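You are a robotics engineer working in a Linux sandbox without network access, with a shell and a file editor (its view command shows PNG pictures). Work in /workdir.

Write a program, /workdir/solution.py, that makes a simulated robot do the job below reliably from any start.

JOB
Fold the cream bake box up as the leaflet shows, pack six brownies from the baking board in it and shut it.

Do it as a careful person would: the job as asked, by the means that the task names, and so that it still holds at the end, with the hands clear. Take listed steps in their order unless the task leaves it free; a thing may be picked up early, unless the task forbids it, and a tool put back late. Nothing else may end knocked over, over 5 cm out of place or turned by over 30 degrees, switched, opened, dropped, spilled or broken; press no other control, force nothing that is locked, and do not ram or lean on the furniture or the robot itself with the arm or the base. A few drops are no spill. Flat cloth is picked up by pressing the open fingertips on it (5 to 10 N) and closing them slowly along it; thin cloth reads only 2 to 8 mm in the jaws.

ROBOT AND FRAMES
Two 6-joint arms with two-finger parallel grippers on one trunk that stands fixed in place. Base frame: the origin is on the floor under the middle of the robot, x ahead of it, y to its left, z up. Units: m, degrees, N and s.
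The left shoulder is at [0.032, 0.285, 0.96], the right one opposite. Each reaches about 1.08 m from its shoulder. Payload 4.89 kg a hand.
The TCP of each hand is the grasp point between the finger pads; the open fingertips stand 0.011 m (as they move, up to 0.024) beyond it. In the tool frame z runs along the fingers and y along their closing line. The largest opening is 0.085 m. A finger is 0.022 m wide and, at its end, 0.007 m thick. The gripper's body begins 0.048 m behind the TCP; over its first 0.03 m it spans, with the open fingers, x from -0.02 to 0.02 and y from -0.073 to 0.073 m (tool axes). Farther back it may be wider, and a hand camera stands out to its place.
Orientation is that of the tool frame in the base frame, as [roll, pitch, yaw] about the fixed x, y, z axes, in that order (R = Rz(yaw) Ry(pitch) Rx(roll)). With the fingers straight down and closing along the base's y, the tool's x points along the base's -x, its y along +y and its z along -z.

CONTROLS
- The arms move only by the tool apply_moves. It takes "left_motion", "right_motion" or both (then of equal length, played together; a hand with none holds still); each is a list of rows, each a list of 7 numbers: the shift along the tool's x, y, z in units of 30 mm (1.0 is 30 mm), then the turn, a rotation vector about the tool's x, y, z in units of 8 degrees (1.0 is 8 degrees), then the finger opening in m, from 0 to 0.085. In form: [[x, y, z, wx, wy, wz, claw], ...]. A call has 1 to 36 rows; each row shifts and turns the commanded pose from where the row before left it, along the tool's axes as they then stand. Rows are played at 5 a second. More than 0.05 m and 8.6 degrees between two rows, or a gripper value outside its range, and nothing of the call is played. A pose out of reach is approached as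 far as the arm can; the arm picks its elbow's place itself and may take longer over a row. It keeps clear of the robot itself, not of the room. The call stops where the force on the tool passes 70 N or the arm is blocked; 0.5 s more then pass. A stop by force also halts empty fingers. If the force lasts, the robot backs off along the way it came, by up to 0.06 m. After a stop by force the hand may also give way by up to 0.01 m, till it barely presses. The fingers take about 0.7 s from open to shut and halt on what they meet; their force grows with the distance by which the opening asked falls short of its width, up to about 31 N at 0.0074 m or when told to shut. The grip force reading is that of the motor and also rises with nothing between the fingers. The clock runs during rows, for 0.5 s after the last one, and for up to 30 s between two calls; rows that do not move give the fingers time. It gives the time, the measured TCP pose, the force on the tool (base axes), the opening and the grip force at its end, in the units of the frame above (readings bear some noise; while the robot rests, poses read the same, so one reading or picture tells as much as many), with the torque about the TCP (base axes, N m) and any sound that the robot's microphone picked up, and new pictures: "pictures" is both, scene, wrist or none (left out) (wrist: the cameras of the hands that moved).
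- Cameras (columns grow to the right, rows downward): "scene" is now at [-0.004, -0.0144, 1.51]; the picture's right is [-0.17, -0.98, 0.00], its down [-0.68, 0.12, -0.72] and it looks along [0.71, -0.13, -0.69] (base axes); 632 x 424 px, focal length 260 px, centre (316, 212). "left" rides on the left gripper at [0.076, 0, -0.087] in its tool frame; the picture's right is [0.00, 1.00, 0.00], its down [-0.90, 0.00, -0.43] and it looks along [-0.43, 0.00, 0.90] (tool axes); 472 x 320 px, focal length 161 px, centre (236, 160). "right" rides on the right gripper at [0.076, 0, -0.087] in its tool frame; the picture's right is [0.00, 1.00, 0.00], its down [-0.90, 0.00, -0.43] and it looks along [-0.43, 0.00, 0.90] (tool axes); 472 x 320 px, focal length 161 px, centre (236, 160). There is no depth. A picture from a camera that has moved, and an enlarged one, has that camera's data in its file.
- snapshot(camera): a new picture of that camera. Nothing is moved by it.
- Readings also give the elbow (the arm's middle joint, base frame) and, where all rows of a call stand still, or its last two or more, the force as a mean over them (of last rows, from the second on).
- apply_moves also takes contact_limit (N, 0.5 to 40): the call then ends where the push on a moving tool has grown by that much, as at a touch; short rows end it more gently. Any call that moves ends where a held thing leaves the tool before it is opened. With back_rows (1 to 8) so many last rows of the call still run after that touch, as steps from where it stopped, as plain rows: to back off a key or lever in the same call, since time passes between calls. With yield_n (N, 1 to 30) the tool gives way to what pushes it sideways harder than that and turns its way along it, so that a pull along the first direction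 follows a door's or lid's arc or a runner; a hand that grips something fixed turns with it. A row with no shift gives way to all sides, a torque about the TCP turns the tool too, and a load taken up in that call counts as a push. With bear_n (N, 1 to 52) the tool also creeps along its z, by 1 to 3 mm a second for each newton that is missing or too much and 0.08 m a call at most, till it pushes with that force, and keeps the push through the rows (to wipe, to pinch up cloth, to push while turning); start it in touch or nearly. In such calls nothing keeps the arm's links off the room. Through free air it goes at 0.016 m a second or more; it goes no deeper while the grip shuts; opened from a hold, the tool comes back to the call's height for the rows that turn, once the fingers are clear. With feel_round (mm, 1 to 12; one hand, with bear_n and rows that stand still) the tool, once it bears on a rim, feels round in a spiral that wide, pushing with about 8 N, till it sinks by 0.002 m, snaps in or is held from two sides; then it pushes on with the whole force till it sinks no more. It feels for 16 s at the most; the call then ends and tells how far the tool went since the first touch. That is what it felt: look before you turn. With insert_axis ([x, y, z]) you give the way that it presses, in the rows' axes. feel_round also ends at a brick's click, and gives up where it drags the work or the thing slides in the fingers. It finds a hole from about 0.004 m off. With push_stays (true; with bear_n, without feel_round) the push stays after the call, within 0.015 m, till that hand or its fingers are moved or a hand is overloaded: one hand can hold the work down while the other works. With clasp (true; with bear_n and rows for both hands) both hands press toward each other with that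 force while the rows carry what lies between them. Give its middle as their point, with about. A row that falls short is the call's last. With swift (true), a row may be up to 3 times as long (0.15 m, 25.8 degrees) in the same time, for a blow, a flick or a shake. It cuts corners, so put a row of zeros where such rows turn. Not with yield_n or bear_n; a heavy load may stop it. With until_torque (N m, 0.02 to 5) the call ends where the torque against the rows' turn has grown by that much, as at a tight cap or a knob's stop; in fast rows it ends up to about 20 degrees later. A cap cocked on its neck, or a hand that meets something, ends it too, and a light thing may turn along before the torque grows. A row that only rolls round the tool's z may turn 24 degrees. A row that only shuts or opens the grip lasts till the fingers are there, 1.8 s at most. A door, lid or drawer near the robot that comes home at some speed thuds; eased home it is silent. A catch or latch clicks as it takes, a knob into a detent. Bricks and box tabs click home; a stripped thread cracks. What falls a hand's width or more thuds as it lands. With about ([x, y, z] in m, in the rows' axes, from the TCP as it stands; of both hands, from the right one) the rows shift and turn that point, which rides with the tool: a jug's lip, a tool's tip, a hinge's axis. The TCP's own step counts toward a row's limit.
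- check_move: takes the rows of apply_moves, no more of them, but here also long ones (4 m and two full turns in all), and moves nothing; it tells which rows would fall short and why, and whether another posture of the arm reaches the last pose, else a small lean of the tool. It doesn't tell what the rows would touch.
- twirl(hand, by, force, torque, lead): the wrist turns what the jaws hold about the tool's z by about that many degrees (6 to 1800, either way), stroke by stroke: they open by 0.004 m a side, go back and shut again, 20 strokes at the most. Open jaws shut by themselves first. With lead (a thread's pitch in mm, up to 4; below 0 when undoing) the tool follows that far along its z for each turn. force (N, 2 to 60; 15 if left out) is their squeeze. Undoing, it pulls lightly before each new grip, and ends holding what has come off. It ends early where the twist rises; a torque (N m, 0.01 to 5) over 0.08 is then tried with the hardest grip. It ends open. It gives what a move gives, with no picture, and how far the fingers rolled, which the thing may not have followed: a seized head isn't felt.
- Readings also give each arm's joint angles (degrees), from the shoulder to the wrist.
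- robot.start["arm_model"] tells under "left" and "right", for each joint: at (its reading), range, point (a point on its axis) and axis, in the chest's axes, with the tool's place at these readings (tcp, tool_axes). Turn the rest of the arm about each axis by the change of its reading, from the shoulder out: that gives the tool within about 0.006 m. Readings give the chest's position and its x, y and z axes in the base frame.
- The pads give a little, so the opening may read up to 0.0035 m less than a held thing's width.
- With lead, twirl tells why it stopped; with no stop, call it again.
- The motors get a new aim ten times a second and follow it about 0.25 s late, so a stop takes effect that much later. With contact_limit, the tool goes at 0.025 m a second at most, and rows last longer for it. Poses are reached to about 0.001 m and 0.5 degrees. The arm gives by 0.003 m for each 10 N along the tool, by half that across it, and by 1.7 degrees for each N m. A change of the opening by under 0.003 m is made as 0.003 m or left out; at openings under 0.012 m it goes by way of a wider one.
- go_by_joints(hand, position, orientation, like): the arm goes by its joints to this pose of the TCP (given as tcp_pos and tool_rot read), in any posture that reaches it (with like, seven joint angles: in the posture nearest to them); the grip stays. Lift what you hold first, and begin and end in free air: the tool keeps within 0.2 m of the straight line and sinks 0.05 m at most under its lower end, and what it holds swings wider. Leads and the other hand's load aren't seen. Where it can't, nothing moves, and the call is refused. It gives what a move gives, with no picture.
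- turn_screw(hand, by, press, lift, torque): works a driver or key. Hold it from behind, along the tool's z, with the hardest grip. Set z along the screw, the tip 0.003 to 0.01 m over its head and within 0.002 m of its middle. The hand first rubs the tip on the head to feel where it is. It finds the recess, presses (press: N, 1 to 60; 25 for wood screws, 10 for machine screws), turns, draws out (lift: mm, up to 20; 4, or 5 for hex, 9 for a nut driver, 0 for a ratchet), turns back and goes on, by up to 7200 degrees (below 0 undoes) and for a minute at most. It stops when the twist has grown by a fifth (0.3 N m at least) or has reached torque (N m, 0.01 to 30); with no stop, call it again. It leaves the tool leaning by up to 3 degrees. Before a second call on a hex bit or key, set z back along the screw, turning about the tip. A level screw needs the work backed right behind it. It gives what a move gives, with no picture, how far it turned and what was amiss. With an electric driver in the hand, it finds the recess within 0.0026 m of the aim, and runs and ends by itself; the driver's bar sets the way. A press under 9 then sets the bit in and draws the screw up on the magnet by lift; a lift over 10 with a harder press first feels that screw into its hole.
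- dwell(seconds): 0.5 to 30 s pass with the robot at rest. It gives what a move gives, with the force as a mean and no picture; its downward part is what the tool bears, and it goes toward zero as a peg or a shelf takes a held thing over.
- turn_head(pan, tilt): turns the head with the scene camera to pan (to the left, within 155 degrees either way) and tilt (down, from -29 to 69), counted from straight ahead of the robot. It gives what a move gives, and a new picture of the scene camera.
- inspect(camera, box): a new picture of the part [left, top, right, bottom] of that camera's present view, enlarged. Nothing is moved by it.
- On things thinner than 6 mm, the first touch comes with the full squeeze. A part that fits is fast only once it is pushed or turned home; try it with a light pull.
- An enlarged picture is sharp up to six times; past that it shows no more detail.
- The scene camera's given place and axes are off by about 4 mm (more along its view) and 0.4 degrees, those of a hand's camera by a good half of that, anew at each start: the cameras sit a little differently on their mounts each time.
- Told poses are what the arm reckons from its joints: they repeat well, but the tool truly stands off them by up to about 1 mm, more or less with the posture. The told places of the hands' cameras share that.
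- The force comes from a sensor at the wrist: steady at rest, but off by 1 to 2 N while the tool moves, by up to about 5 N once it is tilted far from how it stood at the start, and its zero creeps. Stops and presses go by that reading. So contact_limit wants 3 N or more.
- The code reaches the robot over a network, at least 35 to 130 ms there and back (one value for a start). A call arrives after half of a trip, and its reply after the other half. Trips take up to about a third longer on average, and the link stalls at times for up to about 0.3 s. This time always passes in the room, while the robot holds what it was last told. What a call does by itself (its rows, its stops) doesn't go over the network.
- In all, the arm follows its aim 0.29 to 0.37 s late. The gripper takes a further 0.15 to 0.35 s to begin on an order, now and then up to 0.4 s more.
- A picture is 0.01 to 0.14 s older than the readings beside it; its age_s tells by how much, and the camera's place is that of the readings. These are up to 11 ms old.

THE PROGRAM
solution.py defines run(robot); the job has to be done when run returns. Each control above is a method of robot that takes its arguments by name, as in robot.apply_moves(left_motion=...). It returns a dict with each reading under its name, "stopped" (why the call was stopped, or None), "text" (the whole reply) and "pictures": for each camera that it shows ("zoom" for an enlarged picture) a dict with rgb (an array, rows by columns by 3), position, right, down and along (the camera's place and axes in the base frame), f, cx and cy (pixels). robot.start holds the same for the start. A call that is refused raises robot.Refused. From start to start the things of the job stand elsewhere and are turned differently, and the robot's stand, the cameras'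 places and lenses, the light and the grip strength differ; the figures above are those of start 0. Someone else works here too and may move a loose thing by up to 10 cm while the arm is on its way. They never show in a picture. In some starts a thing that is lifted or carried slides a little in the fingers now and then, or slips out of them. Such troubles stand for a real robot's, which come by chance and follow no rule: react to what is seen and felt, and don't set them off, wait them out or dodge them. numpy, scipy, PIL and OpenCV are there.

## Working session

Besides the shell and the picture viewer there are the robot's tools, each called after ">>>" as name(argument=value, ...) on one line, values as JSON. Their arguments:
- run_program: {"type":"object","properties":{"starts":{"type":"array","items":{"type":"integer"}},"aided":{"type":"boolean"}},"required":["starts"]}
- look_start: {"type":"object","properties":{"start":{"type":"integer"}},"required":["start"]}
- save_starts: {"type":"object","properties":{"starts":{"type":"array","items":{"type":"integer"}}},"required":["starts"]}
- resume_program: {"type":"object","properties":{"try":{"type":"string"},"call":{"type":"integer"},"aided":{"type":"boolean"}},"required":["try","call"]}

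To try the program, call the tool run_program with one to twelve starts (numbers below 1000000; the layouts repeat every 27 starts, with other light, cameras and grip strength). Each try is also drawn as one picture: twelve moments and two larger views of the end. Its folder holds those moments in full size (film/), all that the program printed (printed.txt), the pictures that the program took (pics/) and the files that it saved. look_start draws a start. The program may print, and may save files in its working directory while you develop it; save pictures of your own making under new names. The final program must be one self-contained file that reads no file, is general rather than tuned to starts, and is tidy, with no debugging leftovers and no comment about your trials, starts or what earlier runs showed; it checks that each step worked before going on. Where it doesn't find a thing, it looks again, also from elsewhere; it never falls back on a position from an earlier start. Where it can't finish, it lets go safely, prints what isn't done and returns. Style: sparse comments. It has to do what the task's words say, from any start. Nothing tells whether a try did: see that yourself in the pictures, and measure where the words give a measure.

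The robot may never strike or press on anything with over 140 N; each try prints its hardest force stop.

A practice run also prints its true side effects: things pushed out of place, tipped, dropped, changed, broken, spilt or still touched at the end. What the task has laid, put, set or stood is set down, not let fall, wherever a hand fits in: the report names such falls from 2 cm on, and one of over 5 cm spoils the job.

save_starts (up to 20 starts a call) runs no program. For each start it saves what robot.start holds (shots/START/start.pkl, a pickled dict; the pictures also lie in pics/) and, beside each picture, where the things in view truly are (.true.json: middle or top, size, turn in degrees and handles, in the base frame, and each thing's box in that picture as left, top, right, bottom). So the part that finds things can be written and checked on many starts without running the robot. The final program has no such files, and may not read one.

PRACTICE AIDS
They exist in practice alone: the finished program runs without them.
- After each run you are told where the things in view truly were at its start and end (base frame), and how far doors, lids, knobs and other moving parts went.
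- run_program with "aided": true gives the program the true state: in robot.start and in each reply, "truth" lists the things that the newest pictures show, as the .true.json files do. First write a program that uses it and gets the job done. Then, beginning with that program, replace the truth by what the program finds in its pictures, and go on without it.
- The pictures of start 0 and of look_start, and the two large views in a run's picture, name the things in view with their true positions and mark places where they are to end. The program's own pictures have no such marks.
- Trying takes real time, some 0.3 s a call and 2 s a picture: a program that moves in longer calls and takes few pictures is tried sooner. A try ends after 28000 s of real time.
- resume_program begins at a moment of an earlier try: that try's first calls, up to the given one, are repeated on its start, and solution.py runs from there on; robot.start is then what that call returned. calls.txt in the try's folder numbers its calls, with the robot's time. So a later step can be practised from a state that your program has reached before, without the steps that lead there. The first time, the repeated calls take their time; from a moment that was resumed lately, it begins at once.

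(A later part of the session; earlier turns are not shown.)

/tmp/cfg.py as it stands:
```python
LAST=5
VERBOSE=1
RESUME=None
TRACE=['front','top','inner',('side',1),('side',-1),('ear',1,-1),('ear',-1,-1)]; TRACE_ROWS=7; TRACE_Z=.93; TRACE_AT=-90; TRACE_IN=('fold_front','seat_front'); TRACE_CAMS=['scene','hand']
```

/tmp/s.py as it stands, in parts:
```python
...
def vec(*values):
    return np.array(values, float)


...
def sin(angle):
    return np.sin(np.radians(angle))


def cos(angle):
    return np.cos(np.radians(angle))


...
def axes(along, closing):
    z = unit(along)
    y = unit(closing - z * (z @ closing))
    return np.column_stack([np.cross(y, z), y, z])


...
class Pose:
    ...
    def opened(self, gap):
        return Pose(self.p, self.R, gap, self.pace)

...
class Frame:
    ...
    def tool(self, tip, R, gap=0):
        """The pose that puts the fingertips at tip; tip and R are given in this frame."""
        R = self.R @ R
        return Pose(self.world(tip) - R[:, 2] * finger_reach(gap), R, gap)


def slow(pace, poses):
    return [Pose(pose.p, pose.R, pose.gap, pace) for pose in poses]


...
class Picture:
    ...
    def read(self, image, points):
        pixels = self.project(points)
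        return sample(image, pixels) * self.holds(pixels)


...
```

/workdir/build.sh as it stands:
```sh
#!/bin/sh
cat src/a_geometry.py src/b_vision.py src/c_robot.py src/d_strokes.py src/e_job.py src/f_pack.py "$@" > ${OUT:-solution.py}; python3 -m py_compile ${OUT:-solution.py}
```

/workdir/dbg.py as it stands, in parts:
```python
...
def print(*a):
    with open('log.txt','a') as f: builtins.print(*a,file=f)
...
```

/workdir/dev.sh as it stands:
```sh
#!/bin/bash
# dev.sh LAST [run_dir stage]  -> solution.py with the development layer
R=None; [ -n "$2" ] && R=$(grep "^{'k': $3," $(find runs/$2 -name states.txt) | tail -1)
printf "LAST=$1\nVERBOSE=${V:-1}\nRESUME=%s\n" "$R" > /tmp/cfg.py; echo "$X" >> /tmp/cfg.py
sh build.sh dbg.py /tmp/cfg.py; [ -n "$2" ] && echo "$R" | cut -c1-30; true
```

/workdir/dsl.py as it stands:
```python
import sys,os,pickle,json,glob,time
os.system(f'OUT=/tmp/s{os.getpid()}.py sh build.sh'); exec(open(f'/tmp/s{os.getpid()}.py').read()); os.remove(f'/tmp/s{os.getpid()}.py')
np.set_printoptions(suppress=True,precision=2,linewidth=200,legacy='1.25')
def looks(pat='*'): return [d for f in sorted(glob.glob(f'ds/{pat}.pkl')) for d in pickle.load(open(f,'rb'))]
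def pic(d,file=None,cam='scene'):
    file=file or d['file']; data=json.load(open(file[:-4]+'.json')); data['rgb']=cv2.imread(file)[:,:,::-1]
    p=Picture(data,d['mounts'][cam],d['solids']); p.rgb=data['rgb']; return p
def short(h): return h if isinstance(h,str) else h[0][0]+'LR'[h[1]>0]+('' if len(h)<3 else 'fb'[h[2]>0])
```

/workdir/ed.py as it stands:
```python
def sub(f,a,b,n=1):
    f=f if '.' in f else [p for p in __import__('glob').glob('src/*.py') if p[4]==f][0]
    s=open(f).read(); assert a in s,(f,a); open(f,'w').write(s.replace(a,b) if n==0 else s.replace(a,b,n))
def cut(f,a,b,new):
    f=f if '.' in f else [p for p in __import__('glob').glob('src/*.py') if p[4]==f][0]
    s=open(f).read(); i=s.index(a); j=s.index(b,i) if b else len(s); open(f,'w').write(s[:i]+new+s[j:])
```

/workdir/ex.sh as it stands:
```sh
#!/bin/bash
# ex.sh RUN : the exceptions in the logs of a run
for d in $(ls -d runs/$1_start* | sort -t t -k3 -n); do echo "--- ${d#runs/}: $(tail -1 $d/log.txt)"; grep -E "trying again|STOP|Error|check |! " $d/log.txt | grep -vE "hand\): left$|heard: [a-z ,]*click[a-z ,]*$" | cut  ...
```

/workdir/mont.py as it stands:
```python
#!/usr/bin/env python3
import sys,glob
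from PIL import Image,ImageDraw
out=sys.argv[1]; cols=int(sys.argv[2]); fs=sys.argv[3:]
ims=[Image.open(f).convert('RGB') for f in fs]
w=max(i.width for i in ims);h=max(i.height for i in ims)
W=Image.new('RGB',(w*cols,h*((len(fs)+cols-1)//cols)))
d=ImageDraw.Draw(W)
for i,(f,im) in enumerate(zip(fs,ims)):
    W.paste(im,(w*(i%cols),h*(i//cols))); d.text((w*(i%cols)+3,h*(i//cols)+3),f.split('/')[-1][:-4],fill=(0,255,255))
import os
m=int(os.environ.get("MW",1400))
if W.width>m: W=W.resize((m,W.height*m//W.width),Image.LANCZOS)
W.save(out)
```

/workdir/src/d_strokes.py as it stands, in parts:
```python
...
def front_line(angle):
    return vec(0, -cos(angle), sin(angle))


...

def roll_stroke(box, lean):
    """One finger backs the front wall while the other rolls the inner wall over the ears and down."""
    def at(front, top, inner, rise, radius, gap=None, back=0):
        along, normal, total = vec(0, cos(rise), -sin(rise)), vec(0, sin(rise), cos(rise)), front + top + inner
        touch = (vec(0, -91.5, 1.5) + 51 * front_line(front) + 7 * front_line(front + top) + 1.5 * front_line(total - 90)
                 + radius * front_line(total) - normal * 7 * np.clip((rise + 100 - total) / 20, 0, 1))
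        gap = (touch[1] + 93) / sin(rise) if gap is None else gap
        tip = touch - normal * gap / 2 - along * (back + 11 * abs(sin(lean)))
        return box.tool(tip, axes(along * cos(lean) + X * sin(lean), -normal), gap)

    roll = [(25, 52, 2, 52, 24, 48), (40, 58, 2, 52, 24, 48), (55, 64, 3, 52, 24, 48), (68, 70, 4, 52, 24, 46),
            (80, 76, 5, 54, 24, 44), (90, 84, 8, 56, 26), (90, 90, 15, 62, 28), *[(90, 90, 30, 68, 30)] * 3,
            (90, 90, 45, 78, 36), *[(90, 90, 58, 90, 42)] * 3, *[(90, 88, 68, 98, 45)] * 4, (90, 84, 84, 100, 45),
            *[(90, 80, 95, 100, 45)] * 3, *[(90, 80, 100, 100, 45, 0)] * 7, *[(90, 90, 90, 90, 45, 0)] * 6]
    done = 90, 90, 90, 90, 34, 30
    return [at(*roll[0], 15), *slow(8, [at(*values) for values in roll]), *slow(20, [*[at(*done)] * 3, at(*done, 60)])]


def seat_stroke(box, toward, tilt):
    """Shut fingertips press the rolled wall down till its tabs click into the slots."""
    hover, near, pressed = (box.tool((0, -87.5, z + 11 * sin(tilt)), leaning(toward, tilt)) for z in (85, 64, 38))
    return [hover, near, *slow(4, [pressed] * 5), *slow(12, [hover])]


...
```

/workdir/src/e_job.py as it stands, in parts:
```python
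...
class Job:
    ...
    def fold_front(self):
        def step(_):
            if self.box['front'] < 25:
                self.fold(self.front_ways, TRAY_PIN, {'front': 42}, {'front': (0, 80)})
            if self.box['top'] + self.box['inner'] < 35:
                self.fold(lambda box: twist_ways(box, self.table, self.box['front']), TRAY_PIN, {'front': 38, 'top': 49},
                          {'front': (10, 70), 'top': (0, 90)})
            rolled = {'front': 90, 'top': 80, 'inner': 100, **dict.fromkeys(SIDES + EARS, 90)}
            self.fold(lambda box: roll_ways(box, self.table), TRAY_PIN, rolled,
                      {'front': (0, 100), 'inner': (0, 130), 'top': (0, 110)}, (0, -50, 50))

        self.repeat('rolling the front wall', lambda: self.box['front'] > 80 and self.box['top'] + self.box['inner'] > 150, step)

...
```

```bash
cd /workdir; bash ex.sh 042; for s in 17 20; do echo "#### $s"; grep -E "blank" runs/042_start$s/log.txt | cut -c1-150; awk '/== 2/,0' runs/042_start$s/log.txt | grep -vE "here|peek|left$" | sed -E 's/ e[LR][b]=[0-9\/-]+//g' | cut -c1-170; done
```

```text
--- 042_start1: == end #271 t=464 real=820
--- 042_start3: == end #274 t=495 real=877
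--- 042_start5: == end #222 t=388 real=693
--- 042_start8: == end #222 t=392 real=711
--- 042_start17: == end #235 t=408 real=709
   #126 ! stopped in row 5 (left hand): the force on the tool passed its limit at 70 N (the readings are from after the stop)
rolling the front wall: stopped in row 5 (left hand): the force on the tool passed its limit at 70 N (the readings are from after the stop); the comma
--- 042_start20: == end #312 t=537 real=933
#### 17
  #3 blank True  sup=0.00 [-0.1 -0.6 -2.1 -0.3  0.2 -0.3]
  #25 blank True  sup=0.00 [-0.6  1.5 -4.7 -0.3  0.4 -0. ] [ 1.2  0.6  9.4 -0.1 -0.3  0.2] [ 2.   1.9  2.8  0.1 -0.6  0.5]
== 2 fold_ears #79 t=152 real=221
   #87 force {'r': [-5, -2, 26]}
  #93 t=185 look e=(-1.6,-1.1,-0.4) sup=0.91 sL=87/87 eLf=-20 sR=88/89 eRf=-28/-29
  #98 t=198 look e=(-1.6,-1.3,-0.3) sup=0.91 sL=84/87 eLf=87/87 sR=88/89 eRf=-28/-29
   #106 force {'l': [-8, -1, 31]}
  #112 t=233 look e=(-1.3,-1.4,-0.1) sup=0.89 sL=87/87 eLf=88/87 sR=88/89 eRf=-28
  #117 t=251 look e=(-0.9,-1.2,0.1) sup=0.88 sL=87/87 eLf=88/87 sR=86/89 eRf=82/86
== 3 fold_front #117 t=251 real=382
   #120 force {'r': [3, -4, -6]}
   #126 ! stopped in row 5 (left hand): the force on the tool passed its limit at 70 N (the readings are from after the stop)
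rolling the front wall: stopped in row 5 (left hand): the force on the tool passed its limit at 70 N (the readings are from after the stop); the commanded pose is now the
  #136 t=271 look e=(-1.0,-0.6,0.1) sup=0.95 front=38 sL=87/87 eLf=88/87 sR=83 eRf=82
   #142 force {'l': [-7, -1, 36]}
  #171 t=311 look e=(-0.8,-1.0,-0.0) sup=0.92 front=34/37 top=57 sL=86/87 eLf=90/87 sR=83/88 eRf=84/86
   #180 force {'r': [-1, -1, 6]}
   #183 force {'r': [0, -1, 6]}
   #186 force {'r': [-7, 1, 8]}
   #189 force {'r': [-21, -1, 21]}
   #192 force {'r': [-14, 1, 20]}
  #209 t=361 look e=(-1.9,-0.9,-0.2) sup=0.96 front=89/90 top=79/77 inner=92/102 sL=91/90 eLf=89/90 sR=88/90 eRf=89
== 4 seat_front #209 t=361 real=635
  #222 t=388 look  sup=0.99 front=89 top=79 inner=92 sL=93 eLf=89 sR=91 eRf=89
   #227 ! heard: click, click
   #227 force {'r': [-5, -1, 24]}
  #235 t=408 look  sup=0.99 sL=93 eLf=89 sR=91 eRf=89
== end #235 t=408 real=709
#### 20
  #3 blank True  sup=0.00 [-0.1  1.   6.2  0.1  0.1 -0.1]
  #25 blank True  sup=0.00 [-0.8  2.7  3.8  0.1  0.1 -0.1] [-0.4 -0.5 -0.7  0.2 -0.   0. ] [-1.8  0.4 -0.9  0.1  0.1  0.1]
== 2 fold_ears #78 t=160 real=221
   #86 force {'r': [-4, -2, 24]}
  #92 t=193 look e=(1.0,-0.2,0.1) sup=0.88 sL=84/88 eLf=-25 sR=87/88 eRf=-26/-26
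  #97 t=207 look e=(0.9,-0.4,0.2) sup=0.89 sL=84/88 eLf=85/87 sR=87/88 eRf=-25/-26
   #106 force {'l': [-4, -1, 36]}
  #112 t=243 look e=(1.1,-0.2,0.1) sup=0.88 sL=84/88 eLf=86/87 sR=87/88 eRf=-25
  #117 t=260 look e=(1.6,-0.2,0.2) sup=0.89 sL=83/88 eLf=87/87 sR=87/88 eRf=88/88
== 3 fold_front #117 t=260 real=389
   #120 force {'r': [4, -3, -4]}
  #130 t=278 look e=(1.1,0.5,-0.0) sup=0.94 front=37/37 sL=84/88 eLf=88/87 sR=87/88 eRf=89/88
  #158 t=311 look e=(1.5,0.7,0.2) sup=0.88 front=32/36 top=62 sL=87/88 eLf=88/87 sR=87/88 eRf=88/87
   #167 force {'r': [1, 2, 6]}
   #173 force {'r': [-5, -1, 7]}
   #176 force {'r': [-3, -1, 16]}
   #179 force {'r': [-2, 0, 14]}
   #182 force {'r': [14, 1, -4]}
  #196 t=364 look e=(0.1,0.6,0.2) sup=0.84 front=50 top=78/57 inner=30/53 sL=89/88 eLf=90/87 sR=89/89 eRf=90/88
   #202 force {'l': [-4, -1, 33]}
   #215 force {'r': [-4, 0, 4]}
   #218 force {'r': [-11, 0, 7]}
   #221 force {'r': [-16, -2, 17]}
   #224 force {'r': [-15, -1, 17]}
   #227 force {'r': [8, 0, -4]}
  #241 t=428 look e=(0.4,0.3,0.0) sup=0.84 front=50 top=81/55 inner=31/60 sL=89/88 eLf=90/87 sR=89/89 eRf=90/88
   #247 force {'l': [-5, -1, 34]}
   #266 force {'r': [-15, -2, 14]}
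   #269 force {'r': [-12, -1, 11]}
   #272 force {'r': [-5, 1, 11]}
  #286 t=493 look e=(-0.0,0.1,0.0) sup=0.90 front=89/90 top=79/77 inner=82/102 sL=86/89 eLf=89/90 sR=89/89 eRf=89
== 4 seat_front #286 t=493 real=869
  #299 t=520 look  sup=0.99 front=88 top=80 inner=83 sL=89 eLf=89 sR=89 eRf=89
   #304 ! heard: click, click
   #304 force {'r': [-6, 0, 28]}
  #312 t=537 look  sup=0.95 sL=92 eLf=89 sR=90 eRf=89
== end #312 t=537 real=933
```

```bash
cd /workdir; f() { grep -E "peek|look " runs/042_start$1/log.txt | awk -v a=$2 -v b=$3 '{n=$1; gsub(/[a-z#]/,"",n); if (n+0>=a && n+0<=b) print}' | sed -E 's/ x=[0-9]+ y=[0-9-]+//; s/ +/ /g' | cut -c1-200; }; f 17 118 136; echo; f 20 135 196; echo; f 20 250 286
```

```text
 peek#122 eRf=86 sL=87 front=14 top=-0 sR=89 {'l': ([-11, 29, 26], [-2, -5, 29], 45), 'r': ([91, -130, -7], [4, 3, -6], 0)}
 peek#125 eRf=88 sL=87 top=-0 front=75 inner=-0 {'l': ([-12, 29, 26], [-2, -4, 28], 45), 'r': ([89, -117, 43], [-1, -2, 0], 0)}
 peek#128 eRf=86 sL=87 top=0 front=44 sR=88 {'l': ([-12, 29, 27], [-2, -5, 10], 44), 'r': ([89, -135, 22], [-1, 0, -1], 0)}
 peek#131 eRf=86 sL=87 top=0 front=42 inner=0 {'l': ([-32, 29, 67], [1, -1, -1], 44)}
 peek#134 sL=87 eRf=86 eLf=87 sR=88 top=0 {'r': ([123, -135, 51], [-1, 0, -1], 0)}
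 #136 t=271 look e=(-1.0,-0.6,0.1) sup=0.95 front=38 sL=87/87 eLf=88/87 eLb=86 sR=83 eRf=82 eRb=91

 peek#135 inner=0 top=0 front=37 sL=88 eRf=88 {'l': ([-9, 25, 26], [0, -2, 34], 48), 'r': ([8, -169, 59], [-1, 0, 1], 9)}
 peek#138 inner=9 top=11 front=43 eRf=88 sL=88 eLf=87 {'l': ([-9, 25, 26], [0, -2, 34], 48), 'r': ([8, -141, 57], [-1, 0, 2], 10)}
 peek#141 inner=13 top=48 front=38 eRf=88 sL=88 eLf=87 {'l': ([-9, 25, 26], [1, -2, 34], 48), 'r': ([9, -129, 58], [1, 2, 3], 6)}
 peek#144 inner=8 top=95 front=25 eRf=87 eLf=87 sL=88 {'l': ([-10, 26, 27], [0, -2, 5], 44), 'r': ([8, -118, 46], [1, 0, 2], 8)}
 peek#147 inner=8 top=95 front=24 eRf=87 eLf=87 sL=88 {'l': ([-9, 26, 26], [0, -4, 36], 48), 'r': ([9, -118, 46], [1, 0, 2], 8)}
 peek#150 inner=8 top=95 front=24 eRf=87 eLf=87 sL=88 {'l': ([-9, 26, 26], [0, -4, 36], 48), 'r': ([9, -118, 46], [1, 0, 2], 8)}
 peek#153 inner=2 top=57 front=36 eRf=87 eLf=87 sL=88 {'l': ([-9, 26, 26], [0, -3, 36], 48), 'r': ([8, -125, 58], [1, 1, 0], 30)}
 peek#156 inner=2 sL=88 top=54 sR=88 front=36 eRf=87 {'l': ([-9, 26, 26], [0, -3, 36], 48), 'r': ([7, -120, 128], [0, 1, 0], 50)}
 #158 t=311 look e=(1.5,0.7,0.2) sup=0.88 front=32/36 top=62 sL=87/88 eLf=88/87 eLb=83/88 sR=87/88 eRf=88/87 eRb=92/89
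 peek#163 top=62 inner=2 front=49 sL=88 eRf=87 {'l': ([-10, 25, 26], [1, -3, 37], 48), 'r': ([6, -153, 67], [-1, -1, 1], 47)}
 peek#166 top=72 inner=2 front=84 eRf=89 eLf=89 sL=88 {'l': ([-10, 25, 26], [1, -3, 36], 48), 'r': ([6, -105, 69], [-1, -2, 2], 44)}
 peek#169 top=98 inner=14 front=90 eRf=92 eLf=92 sL=90 {'l': ([-10, 25, 26], [1, -3, 36], 48), 'r': ([6, -86, 56], [-2, 1, 6], 38)}
 peek#172 top=98 inner=44 front=90 eRf=91 eLf=91 sL=90 {'l': ([-10, 25, 26], [1, -3, 36], 48), 'r': ([6, -79, 46], [0, 2, 4], 31)}
 peek#175 inner=56 top=98 front=90 eRf=90 eLf=90 sL=90 {'l': ([-10, 25, 26], [0, -2, 36], 48), 'r': ([6, -78, 41], [1, -5, 7], 31)}
 peek#178 inner=74 top=87 front=91 eRf=92 eLf=92 sL=90 {'l': ([-10, 25, 26], [1, -2, 36], 48), 'r': ([6, -80, 41], [1, -3, 16], 28)}
 peek#181 inner=85 top=80 front=91 eRf=92 eLf=92 sL=90 {'l': ([-10, 25, 26], [0, -2, 36], 48), 'r': ([6, -82, 40], [0, -2, 14], 21)}
 peek#184 top=76 front=89 inner=94 eRf=90 eLf=90 sL=88 {'l': ([-10, 25, 26], [0, -3, 37], 48), 'r': ([7, -95, 42], [-1, 14, -4], 33)}
 peek#187 inner=53 top=57 front=52 sL=88 eRf=88 sR=89 {'l': ([-10, 25, 26], [1, -4, 36], 49), 'r': ([7, -99, 103], [0, 0, 0], 30)}
 #196 t=364 look e=(0.1,0.6,0.2) sup=0.84 front=50 top=78/57 inner=30/53 sL=89/88 eLf=90/87 eLb=90/88 sR=89/89 eRf=90/88 eRb=90/89

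 peek#253 top=55 inner=60 front=52 sL=88 eRf=88 {'l': ([-10, 29, 26], [1, -3, 33], 48), 'r': ([6, -151, 68], [-1, 0, 0], 48)}
 peek#256 top=55 inner=60 front=68 eRf=88 eLf=88 sL=88 {'l': ([-10, 29, 26], [1, -3, 33], 48), 'r': ([6, -103, 71], [-1, -2, 1], 46)}
 peek#259 top=59 inner=60 front=90 eRf=90 eLf=90 sL=88 {'l': ([-10, 29, 26], [1, -3, 33], 48), 'r': ([6, -84, 56], [-1, -2, 3], 38)}
 peek#262 top=72 inner=73 front=87 eRf=89 eLf=89 sL=88 {'l': ([-10, 30, 27], [-1, 0, 6], 44), 'r': ([6, -77, 47], [1, -1, 2], 32)}
 peek#265 inner=81 top=77 front=90 eRf=90 eLf=91 sL=88 {'l': ([-9, 29, 25], [-1, 0, 36], 49), 'r': ([6, -76, 40], [-1, -1, 3], 30)}
 peek#268 inner=110 front=91 top=68 eRf=91 eLf=91 sL=88 {'l': ([-9, 29, 25], [-1, 0, 35], 48), 'r': ([6, -84, 40], [3, -15, 14], 17)}
 peek#271 inner=109 front=90 top=71 eRf=90 eLf=90 sL=88 {'l': ([-10, 29, 25], [0, 1, 35], 48), 'r': ([6, -84, 39], [1, -11, 11], 13)}
 peek#274 inner=106 front=90 top=74 eRf=90 eLf=90 sL=89 {'l': ([-10, 29, 25], [0, 1, 35], 48), 'r': ([6, -85, 38], [-1, -5, 11], 9)}
 peek#277 top=76 inner=103 front=90 sL=89 eRf=90 sR=89 {'l': ([-9, 29, 25], [0, -2, 36], 49), 'r': ([7, -99, 104], [0, 1, 0], 30)}
 #286 t=493 look e=(-0.0,0.1,0.0) sup=0.90 front=89/90 top=79/77 inner=82/102 sL=86/89 eLf=89/90 eLb=90/88 sR=89/89 eRf=89 eRb=89/89
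```

```bash
cd /workdir; ls runs/042_start17/pics | sed -n '1,200p' | grep png | tr '\n' ' ' | cut -c1-900; echo; sed -n '118,130p' runs/042_start17/calls.txt | cut -c1-200; grep -n "#12[0-9] " runs/042_start17/log.txt | cut -c1-400; grep -h "#12[0-9] !" runs/042_start17/log.txt | cut -c1-500
```

```text
000_left.png 000_right.png 000_scene.png 002_scene.png 003_zoom.png 006_left.png 010_left.png 013_left.png 018_right.png 022_right.png 026_right.png 028_zoom.png 029_zoom.png 030_scene.png 031_zoom.png 033_scene.png 034_zoom.png 038_zoom.png 039_zoom.png 044_zoom.png 049_zoom.png 053_zoom.png 062_zoom.png 069_scene.png 070_zoom.png 074_zoom.png 081_zoom.png 086_zoom.png 090_zoom.png 099_zoom.png 106_zoom.png 110_zoom.png 116_zoom.png 122_zoom.png 129_zoom.png 132_zoom.png 139_zoom.png 145_zoom.png 150_zoom.png 151_right.png 153_zoom.png 154_right.png 156_zoom.png 157_right.png 159_zoom.png 160_left.png 162_zoom.png 163_right.png 165_zoom.png 170_zoom.png 173_zoom.png 177_zoom.png 178_right.png 181_zoom.png 182_right.png 184_zoom.png 185_right.png 187_zoom.png 188_right.png 190_zoom.png 191_right.png 193_zoom.png 194_right.png 196_zoom.png 197_right.png 199_zoom.png 200_right.png 203_zoom

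118 251.4 s check_move
119 257.2 s apply_moves
120 259.3 s apply_moves
121 259.4 s inspect
122 259.4 s snapshot
123 261.5 s apply_moves
124 261.5 s inspect
125 261.6 s snapshot
126 263.0 s apply_moves
127 263.1 s inspect
128 263.1 s snapshot
129 264.8 s apply_moves
130 264.9 s inspect
38:   #120 force {'r': [3, -4, -6]}
39:    peek#122 eRf=86 sL=87 front=14 top=-0 sR=89 x=678 y=162 {'l': ([-11, 29, 26], [-2, -5, 29], 45), 'r': ([91, -130, -7], [4, 3, -6], 0)}
40:    peek#125 eRf=88 sL=87 top=-0 front=75 inner=-0 x=678 y=162 {'l': ([-12, 29, 26], [-2, -4, 28], 45), 'r': ([89, -117, 43], [-1, -2, 0], 0)}
41:   #126 ! stopped in row 5 (left hand): the force on the tool passed its limit at 70 N (the readings are from after the stop)
42:    peek#128 eRf=86 sL=87 top=0 front=44 sR=88 x=677 y=163 {'l': ([-12, 29, 27], [-2, -5, 10], 44), 'r': ([89, -135, 22], [-1, 0, -1], 0)}
   #126 ! stopped in row 5 (left hand): the force on the tool passed its limit at 70 N (the readings are from after the stop)
```

```bash
cd /workdir; python3 mont.py pics/m.png 2 runs/042_start17/pics/150_zoom.png runs/042_start17/pics/153_zoom.png runs/042_start17/pics/156_zoom.png runs/042_start17/pics/154_right.png; ls runs/042_start17/film; sed -n '/== 3/,/== 4/p' runs/042_start8/log.txt | grep -E "peek" | head -4 | cut -c1-220;  sed -n '/== 3/,/== 4/p' runs/042_start1/log.txt | grep -E "peek" | head -4 | cut -c1-220
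```

```text
00_0s.png
01_21s.png
02_34s.png
03_64s.png
04_91s.png
05_114s.png
06_135s.png
07_170s.png
08_221s.png
09_276s.png
10_329s.png
11_408s.png
    peek#122 eRf=89 sL=86 front=12 top=0 sR=89 x=633 y=142 {'l': ([-11, 27, 27], [0, -4, 36], 45), 'r': ([90, -131, -7], [6, 3, -6], 0)}
    peek#125 eRf=89 sL=86 top=0 front=75 inner=-0 x=633 y=142 {'l': ([-11, 27, 27], [-1, -5, 36], 45), 'r': ([88, -118, 43], [2, -2, 0], 0)}
    peek#128 sL=86 sR=89 eRf=89 eLf=89 front=38 x=633 y=142 {'l': ([-11, 27, 27], [-1, -4, 37], 45), 'r': ([158, -135, 3], [2, 0, -1], 0)}
    peek#135 inner=-0 top=0 front=38 sL=86 eRf=89 x=634 y=142 {'l': ([-10, 27, 27], [-2, -3, 36], 45), 'r': ([8, -169, 60], [2, -1, 0], 8)}
    peek#123 eRf=88 sL=88 front=13 top=0 sR=89 x=682 y=185 {'l': ([-10, 24, 26], [-1, -3, 31], 48), 'r': ([90, -130, -7], [5, 6, -6], 0)}
    peek#126 eRf=88 sL=88 top=0 front=76 inner=0 x=682 y=186 {'l': ([-11, 24, 26], [-3, -3, 31], 48), 'r': ([88, -117, 44], [1, 1, 1], 0)}
    peek#129 sL=88 sR=89 eRf=88 eLf=88 front=38 x=682 y=186 {'l': ([-10, 24, 26], [0, -4, 32], 49), 'r': ([158, -135, 3], [0, 3, 0], 0)}
    peek#136 inner=0 top=0 front=38 sL=88 sR=89 x=682 y=185 {'l': ([-10, 24, 26], [0, -4, 32], 49), 'r': ([9, -170, 62], [-2, 0, 0], 7)}
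```

View /workdir/pics/m.png

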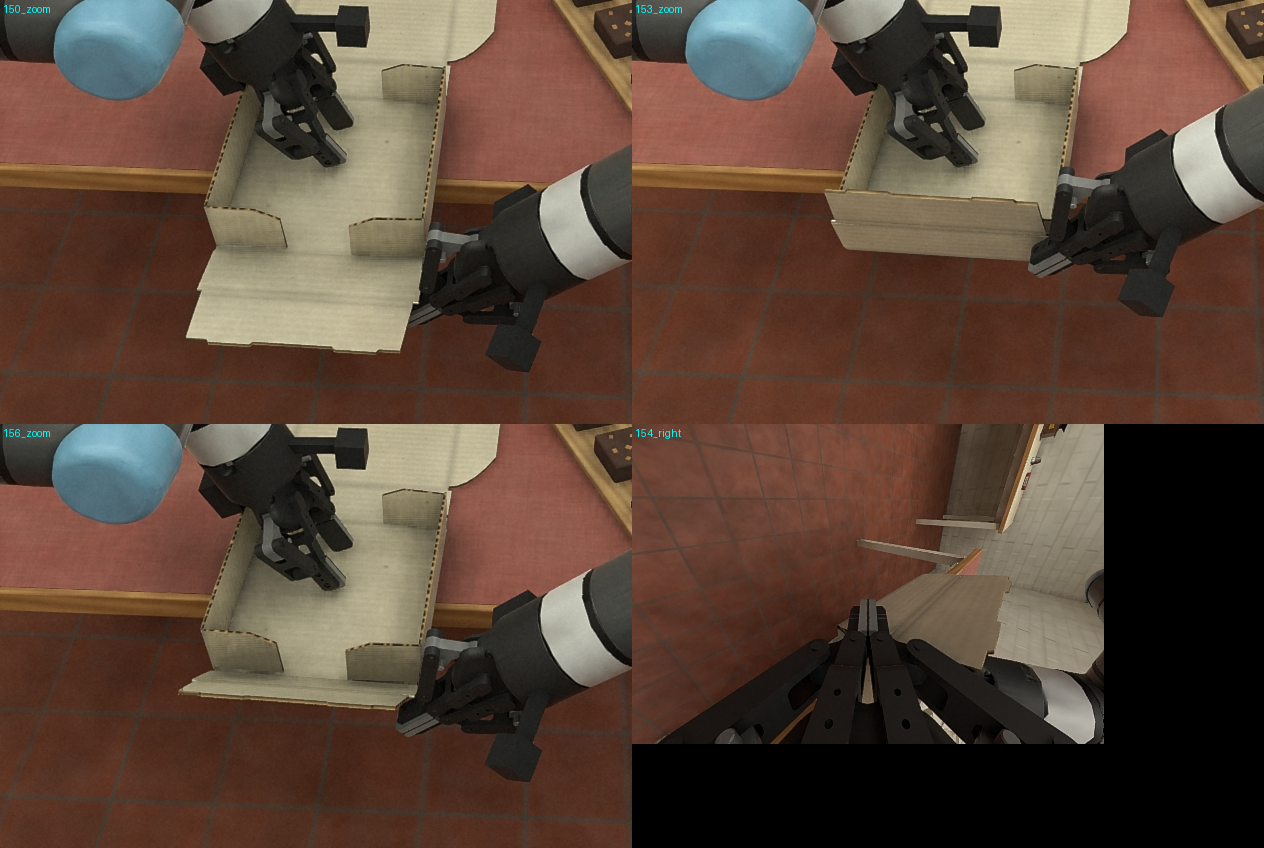

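```bash
cd /workdir; export OMP_NUM_THREADS=1; python3 - <<'EOF'
from ed import *
cut('d','def roll_stroke','def seat_stroke','''def roll_stroke(box, lean):
    """One finger backs the front wall while the other rolls the inner wall over the ears and down."""
    def at(front, top, inner, rise, radius, gap=None, back=0):
        along, normal, total = vec(0, cos(rise), -sin(rise)), vec(0, sin(rise), cos(rise)), front + top + inner
        touch = (vec(0, -91.5, 1.5) + 51 * front_line(front) + 7 * front_line(front + top) + 1.5 * front_line(total - 90)
                 + radius * front_line(total) - normal * 7 * np.clip((rise + 100 - total) / 20, 0, 1))
        gap = gap or max((touch[1] + 93) / sin(rise), normal @ (touch - (0, -93, 53)))
        tip = touch - normal * gap / 2 - along * (back + 11 * abs(sin(lean)))
        return box.tool(tip, axes(along * cos(lean) + X * sin(lean), -normal), gap)

    roll = [(25, 52, 2, 52, 24, 48), (40, 58, 2, 52, 24, 48), (55, 64, 3, 52, 24, 48), (68, 70, 4, 52, 24, 46),
            (80, 76, 5, 54, 24, 44), (90, 84, 8, 56, 26), (90, 92, 13, 62, 29), *[(90, 98, 22, 68, 33)] * 3,
            (90, 98, 37, 78, 38), *[(90, 98, 52, 90, 43)] * 3, (90, 94, 62, 97, 43)]
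    squeeze = [*[(90, 92, 66, 98, 43)] * 2, *[(90, 82, 86, 100, 41)] * 3, *[(90, 74, 102, 100, 39)] * 3,
               *[(90, 70, 110, 100, 38)] * 3, *[(90, 70, 110, 100, 38, 21)] * 4, *[(90, 84, 96, 90, 44)] * 6]
    done = 90, 90, 90, 90, 34, 30
    return [at(*roll[0], 15), *slow(8, [*(at(*values) for values in roll), *(at(*values).opened(0) for values in squeeze)]),
            *slow(20, [*[at(*done)] * 3, at(*done, 60)])]


''')
sub('e',"self.box['top'] + self.box['inner'] > 150, step)","self.box['top'] + self.box['inner'] > 150, step, 6)")
exec(open('dsl.py').read())
F=Frame(0,0,0,0)
for p in roll_stroke(F,0)[8:]: print((p.p+p.R[:,2]*24.2).round(1)[1:],round(p.gap),end=' | ')
EOF
echo; for s in 3 1 5 8; do echo "## $s"; sed -n '/== 3/,$p' runs/042_start$s/log.txt | grep -E "look |click" | sed -E 's/ e[LR][bf]=[0-9\/-]+//g' | cut -c1-120; done
```

```text
[-73.5  27.2] 41 | [-73.5  27.2] 41 | [-73.5  27.2] 41 | [-74.6  20.7] 37 | [-77.4  14.4] 31 | [-77.4  14.4] 31 | [-77.4  14.4] 31 | [-81.6  14.6] 32 | [-82.6  14.5] 0 | [-82.6  14.5] 0 | [-86.9  15.7] 0 | [-86.9  15.7] 0 | [-86.9  15.7] 0 | [-89.8  17.4] 0 | [-89.8  17.4] 0 | [-89.8  17.4] 0 | [-91.1  18.5] 0 | [-91.1  18.5] 0 | [-91.1  18.5] 0 | [-93.7  18.8] 0 | [-93.7  18.8] 0 | [-93.7  18.8] 0 | [-93.7  18.8] 0 | [-88.    9.5] 0 | [-88.    9.5] 0 | [-88.    9.5] 0 | [-88.    9.5] 0 | [-88.    9.5] 0 | [-88.    9.5] 0 | [-98.  18.] 30 | [-98.  18.] 30 | [-98.  18.] 30 | [-98.  78.] 30 | 
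## 3
  #137 t=292 look e=(0.1,0.8,0.2) sup=0.91 front=38/38 sL=89/88 sR=88/88
  #165 t=325 look e=(1.1,0.9,0.4) sup=0.96 front=36/38 top=57 sL=87/88 sR=84/88
  #203 t=382 look e=(0.0,1.0,0.1) sup=0.91 front=51 top=67/57 inner=39/48 sL=89/88 sR=90/89
  #248 t=450 look e=(-0.1,0.4,0.2) sup=0.95 front=89/90 top=80/78 inner=92/101 sL=89/89 sR=90/89
  #261 t=478 look  sup=0.99 front=89 top=80 inner=92 sL=90 sR=90
   #266 ! heard: click, click
  #274 t=495 look  sup=0.99 sL=92 sR=90
## 1
  #131 t=272 look e=(0.3,-0.3,0.2) sup=0.94 front=38/38 sL=87/88 sR=84/89
  #159 t=301 look e=(0.5,0.1,0.2) sup=0.87 front=36/37 top=56 sL=87/88 sR=83/89
  #200 t=354 look e=(-1.0,-0.2,0.4) sup=0.85 front=50 top=81/57 inner=27/50 sL=89/88 sR=90/89
  #245 t=420 look e=(-0.5,-0.2,0.2) sup=0.92 front=89/90 top=82/78 inner=81/101 sL=85/89 sR=90/89
  #258 t=447 look  sup=0.99 front=88 top=82 inner=81 sL=89 sR=90
   #263 ! heard: click, click
  #271 t=464 look  sup=0.98 sL=90 sR=90
## 5
  #130 t=264 look e=(0.1,-0.1,-0.1) sup=0.96 front=37/38 sL=87/87 sR=88/89
  #158 t=293 look e=(0.7,-0.0,0.0) sup=0.87 front=33/36 top=62 sL=83/87 sR=88/89
  #196 t=344 look e=(1.0,-0.2,0.1) sup=0.94 front=89/90 top=79/79 inner=82/100 sL=89/90 sR=92/90
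   #206 ! heard: click, click
  #209 t=372 look  sup=0.99 front=89 top=80 inner=83 sL=90 sR=90
  #222 t=388 look  sup=0.98 sL=93 sR=91
## 8
  #130 t=269 look e=(-0.1,0.9,0.2) sup=0.93 front=37/38 sL=86/86 sR=86/89
  #158 t=299 look e=(-0.3,1.1,0.4) sup=0.98 front=35/37 top=60 sL=85/86 sR=86/89
  #196 t=349 look e=(-1.1,0.4,0.1) sup=0.95 front=88/90 top=79/80 inner=82/99 sL=90/90 sR=90/90
   #206 ! heard: click, click
  #209 t=376 look  sup=0.99 front=89 top=80 inner=83 sL=92 sR=90
  #222 t=392 look  sup=0.99 sL=93 sR=90
```

```bash
cd /workdir; export OMP_NUM_THREADS=1; python3 - <<'EOF'
from ed import *
sub('e',"lambda: self.box['front'] > 80 and self.box['top'] + self.box['inner'] > 150, step, 6)","lambda: self.box['front'] > 80, step, 6)")
EOF
grep -h "  table" runs/042*/log.txt; V=0 bash dev.sh 9; rm -rf src_043; cp -r src src_043
```

```text
  table [666.2  40.4 740. ] 0.3 [806.1 224.5 740. ] 6
  table [663.9  39.8 740. ] -0.2 [820.5 235.5 740. ] 6
  table [616.2  40.  740. ] 0.2 [794.7 205.1 740. ] 6
  table [616.4  40.  740. ] 0.2 [785.8 222.5 740. ] 6
  table [615.7  40.  740. ] -0.0 [762.7 231.5 740. ] 6
  table [616.2  40.  740. ] 0.2 [802.6 250.  740. ] 6
```

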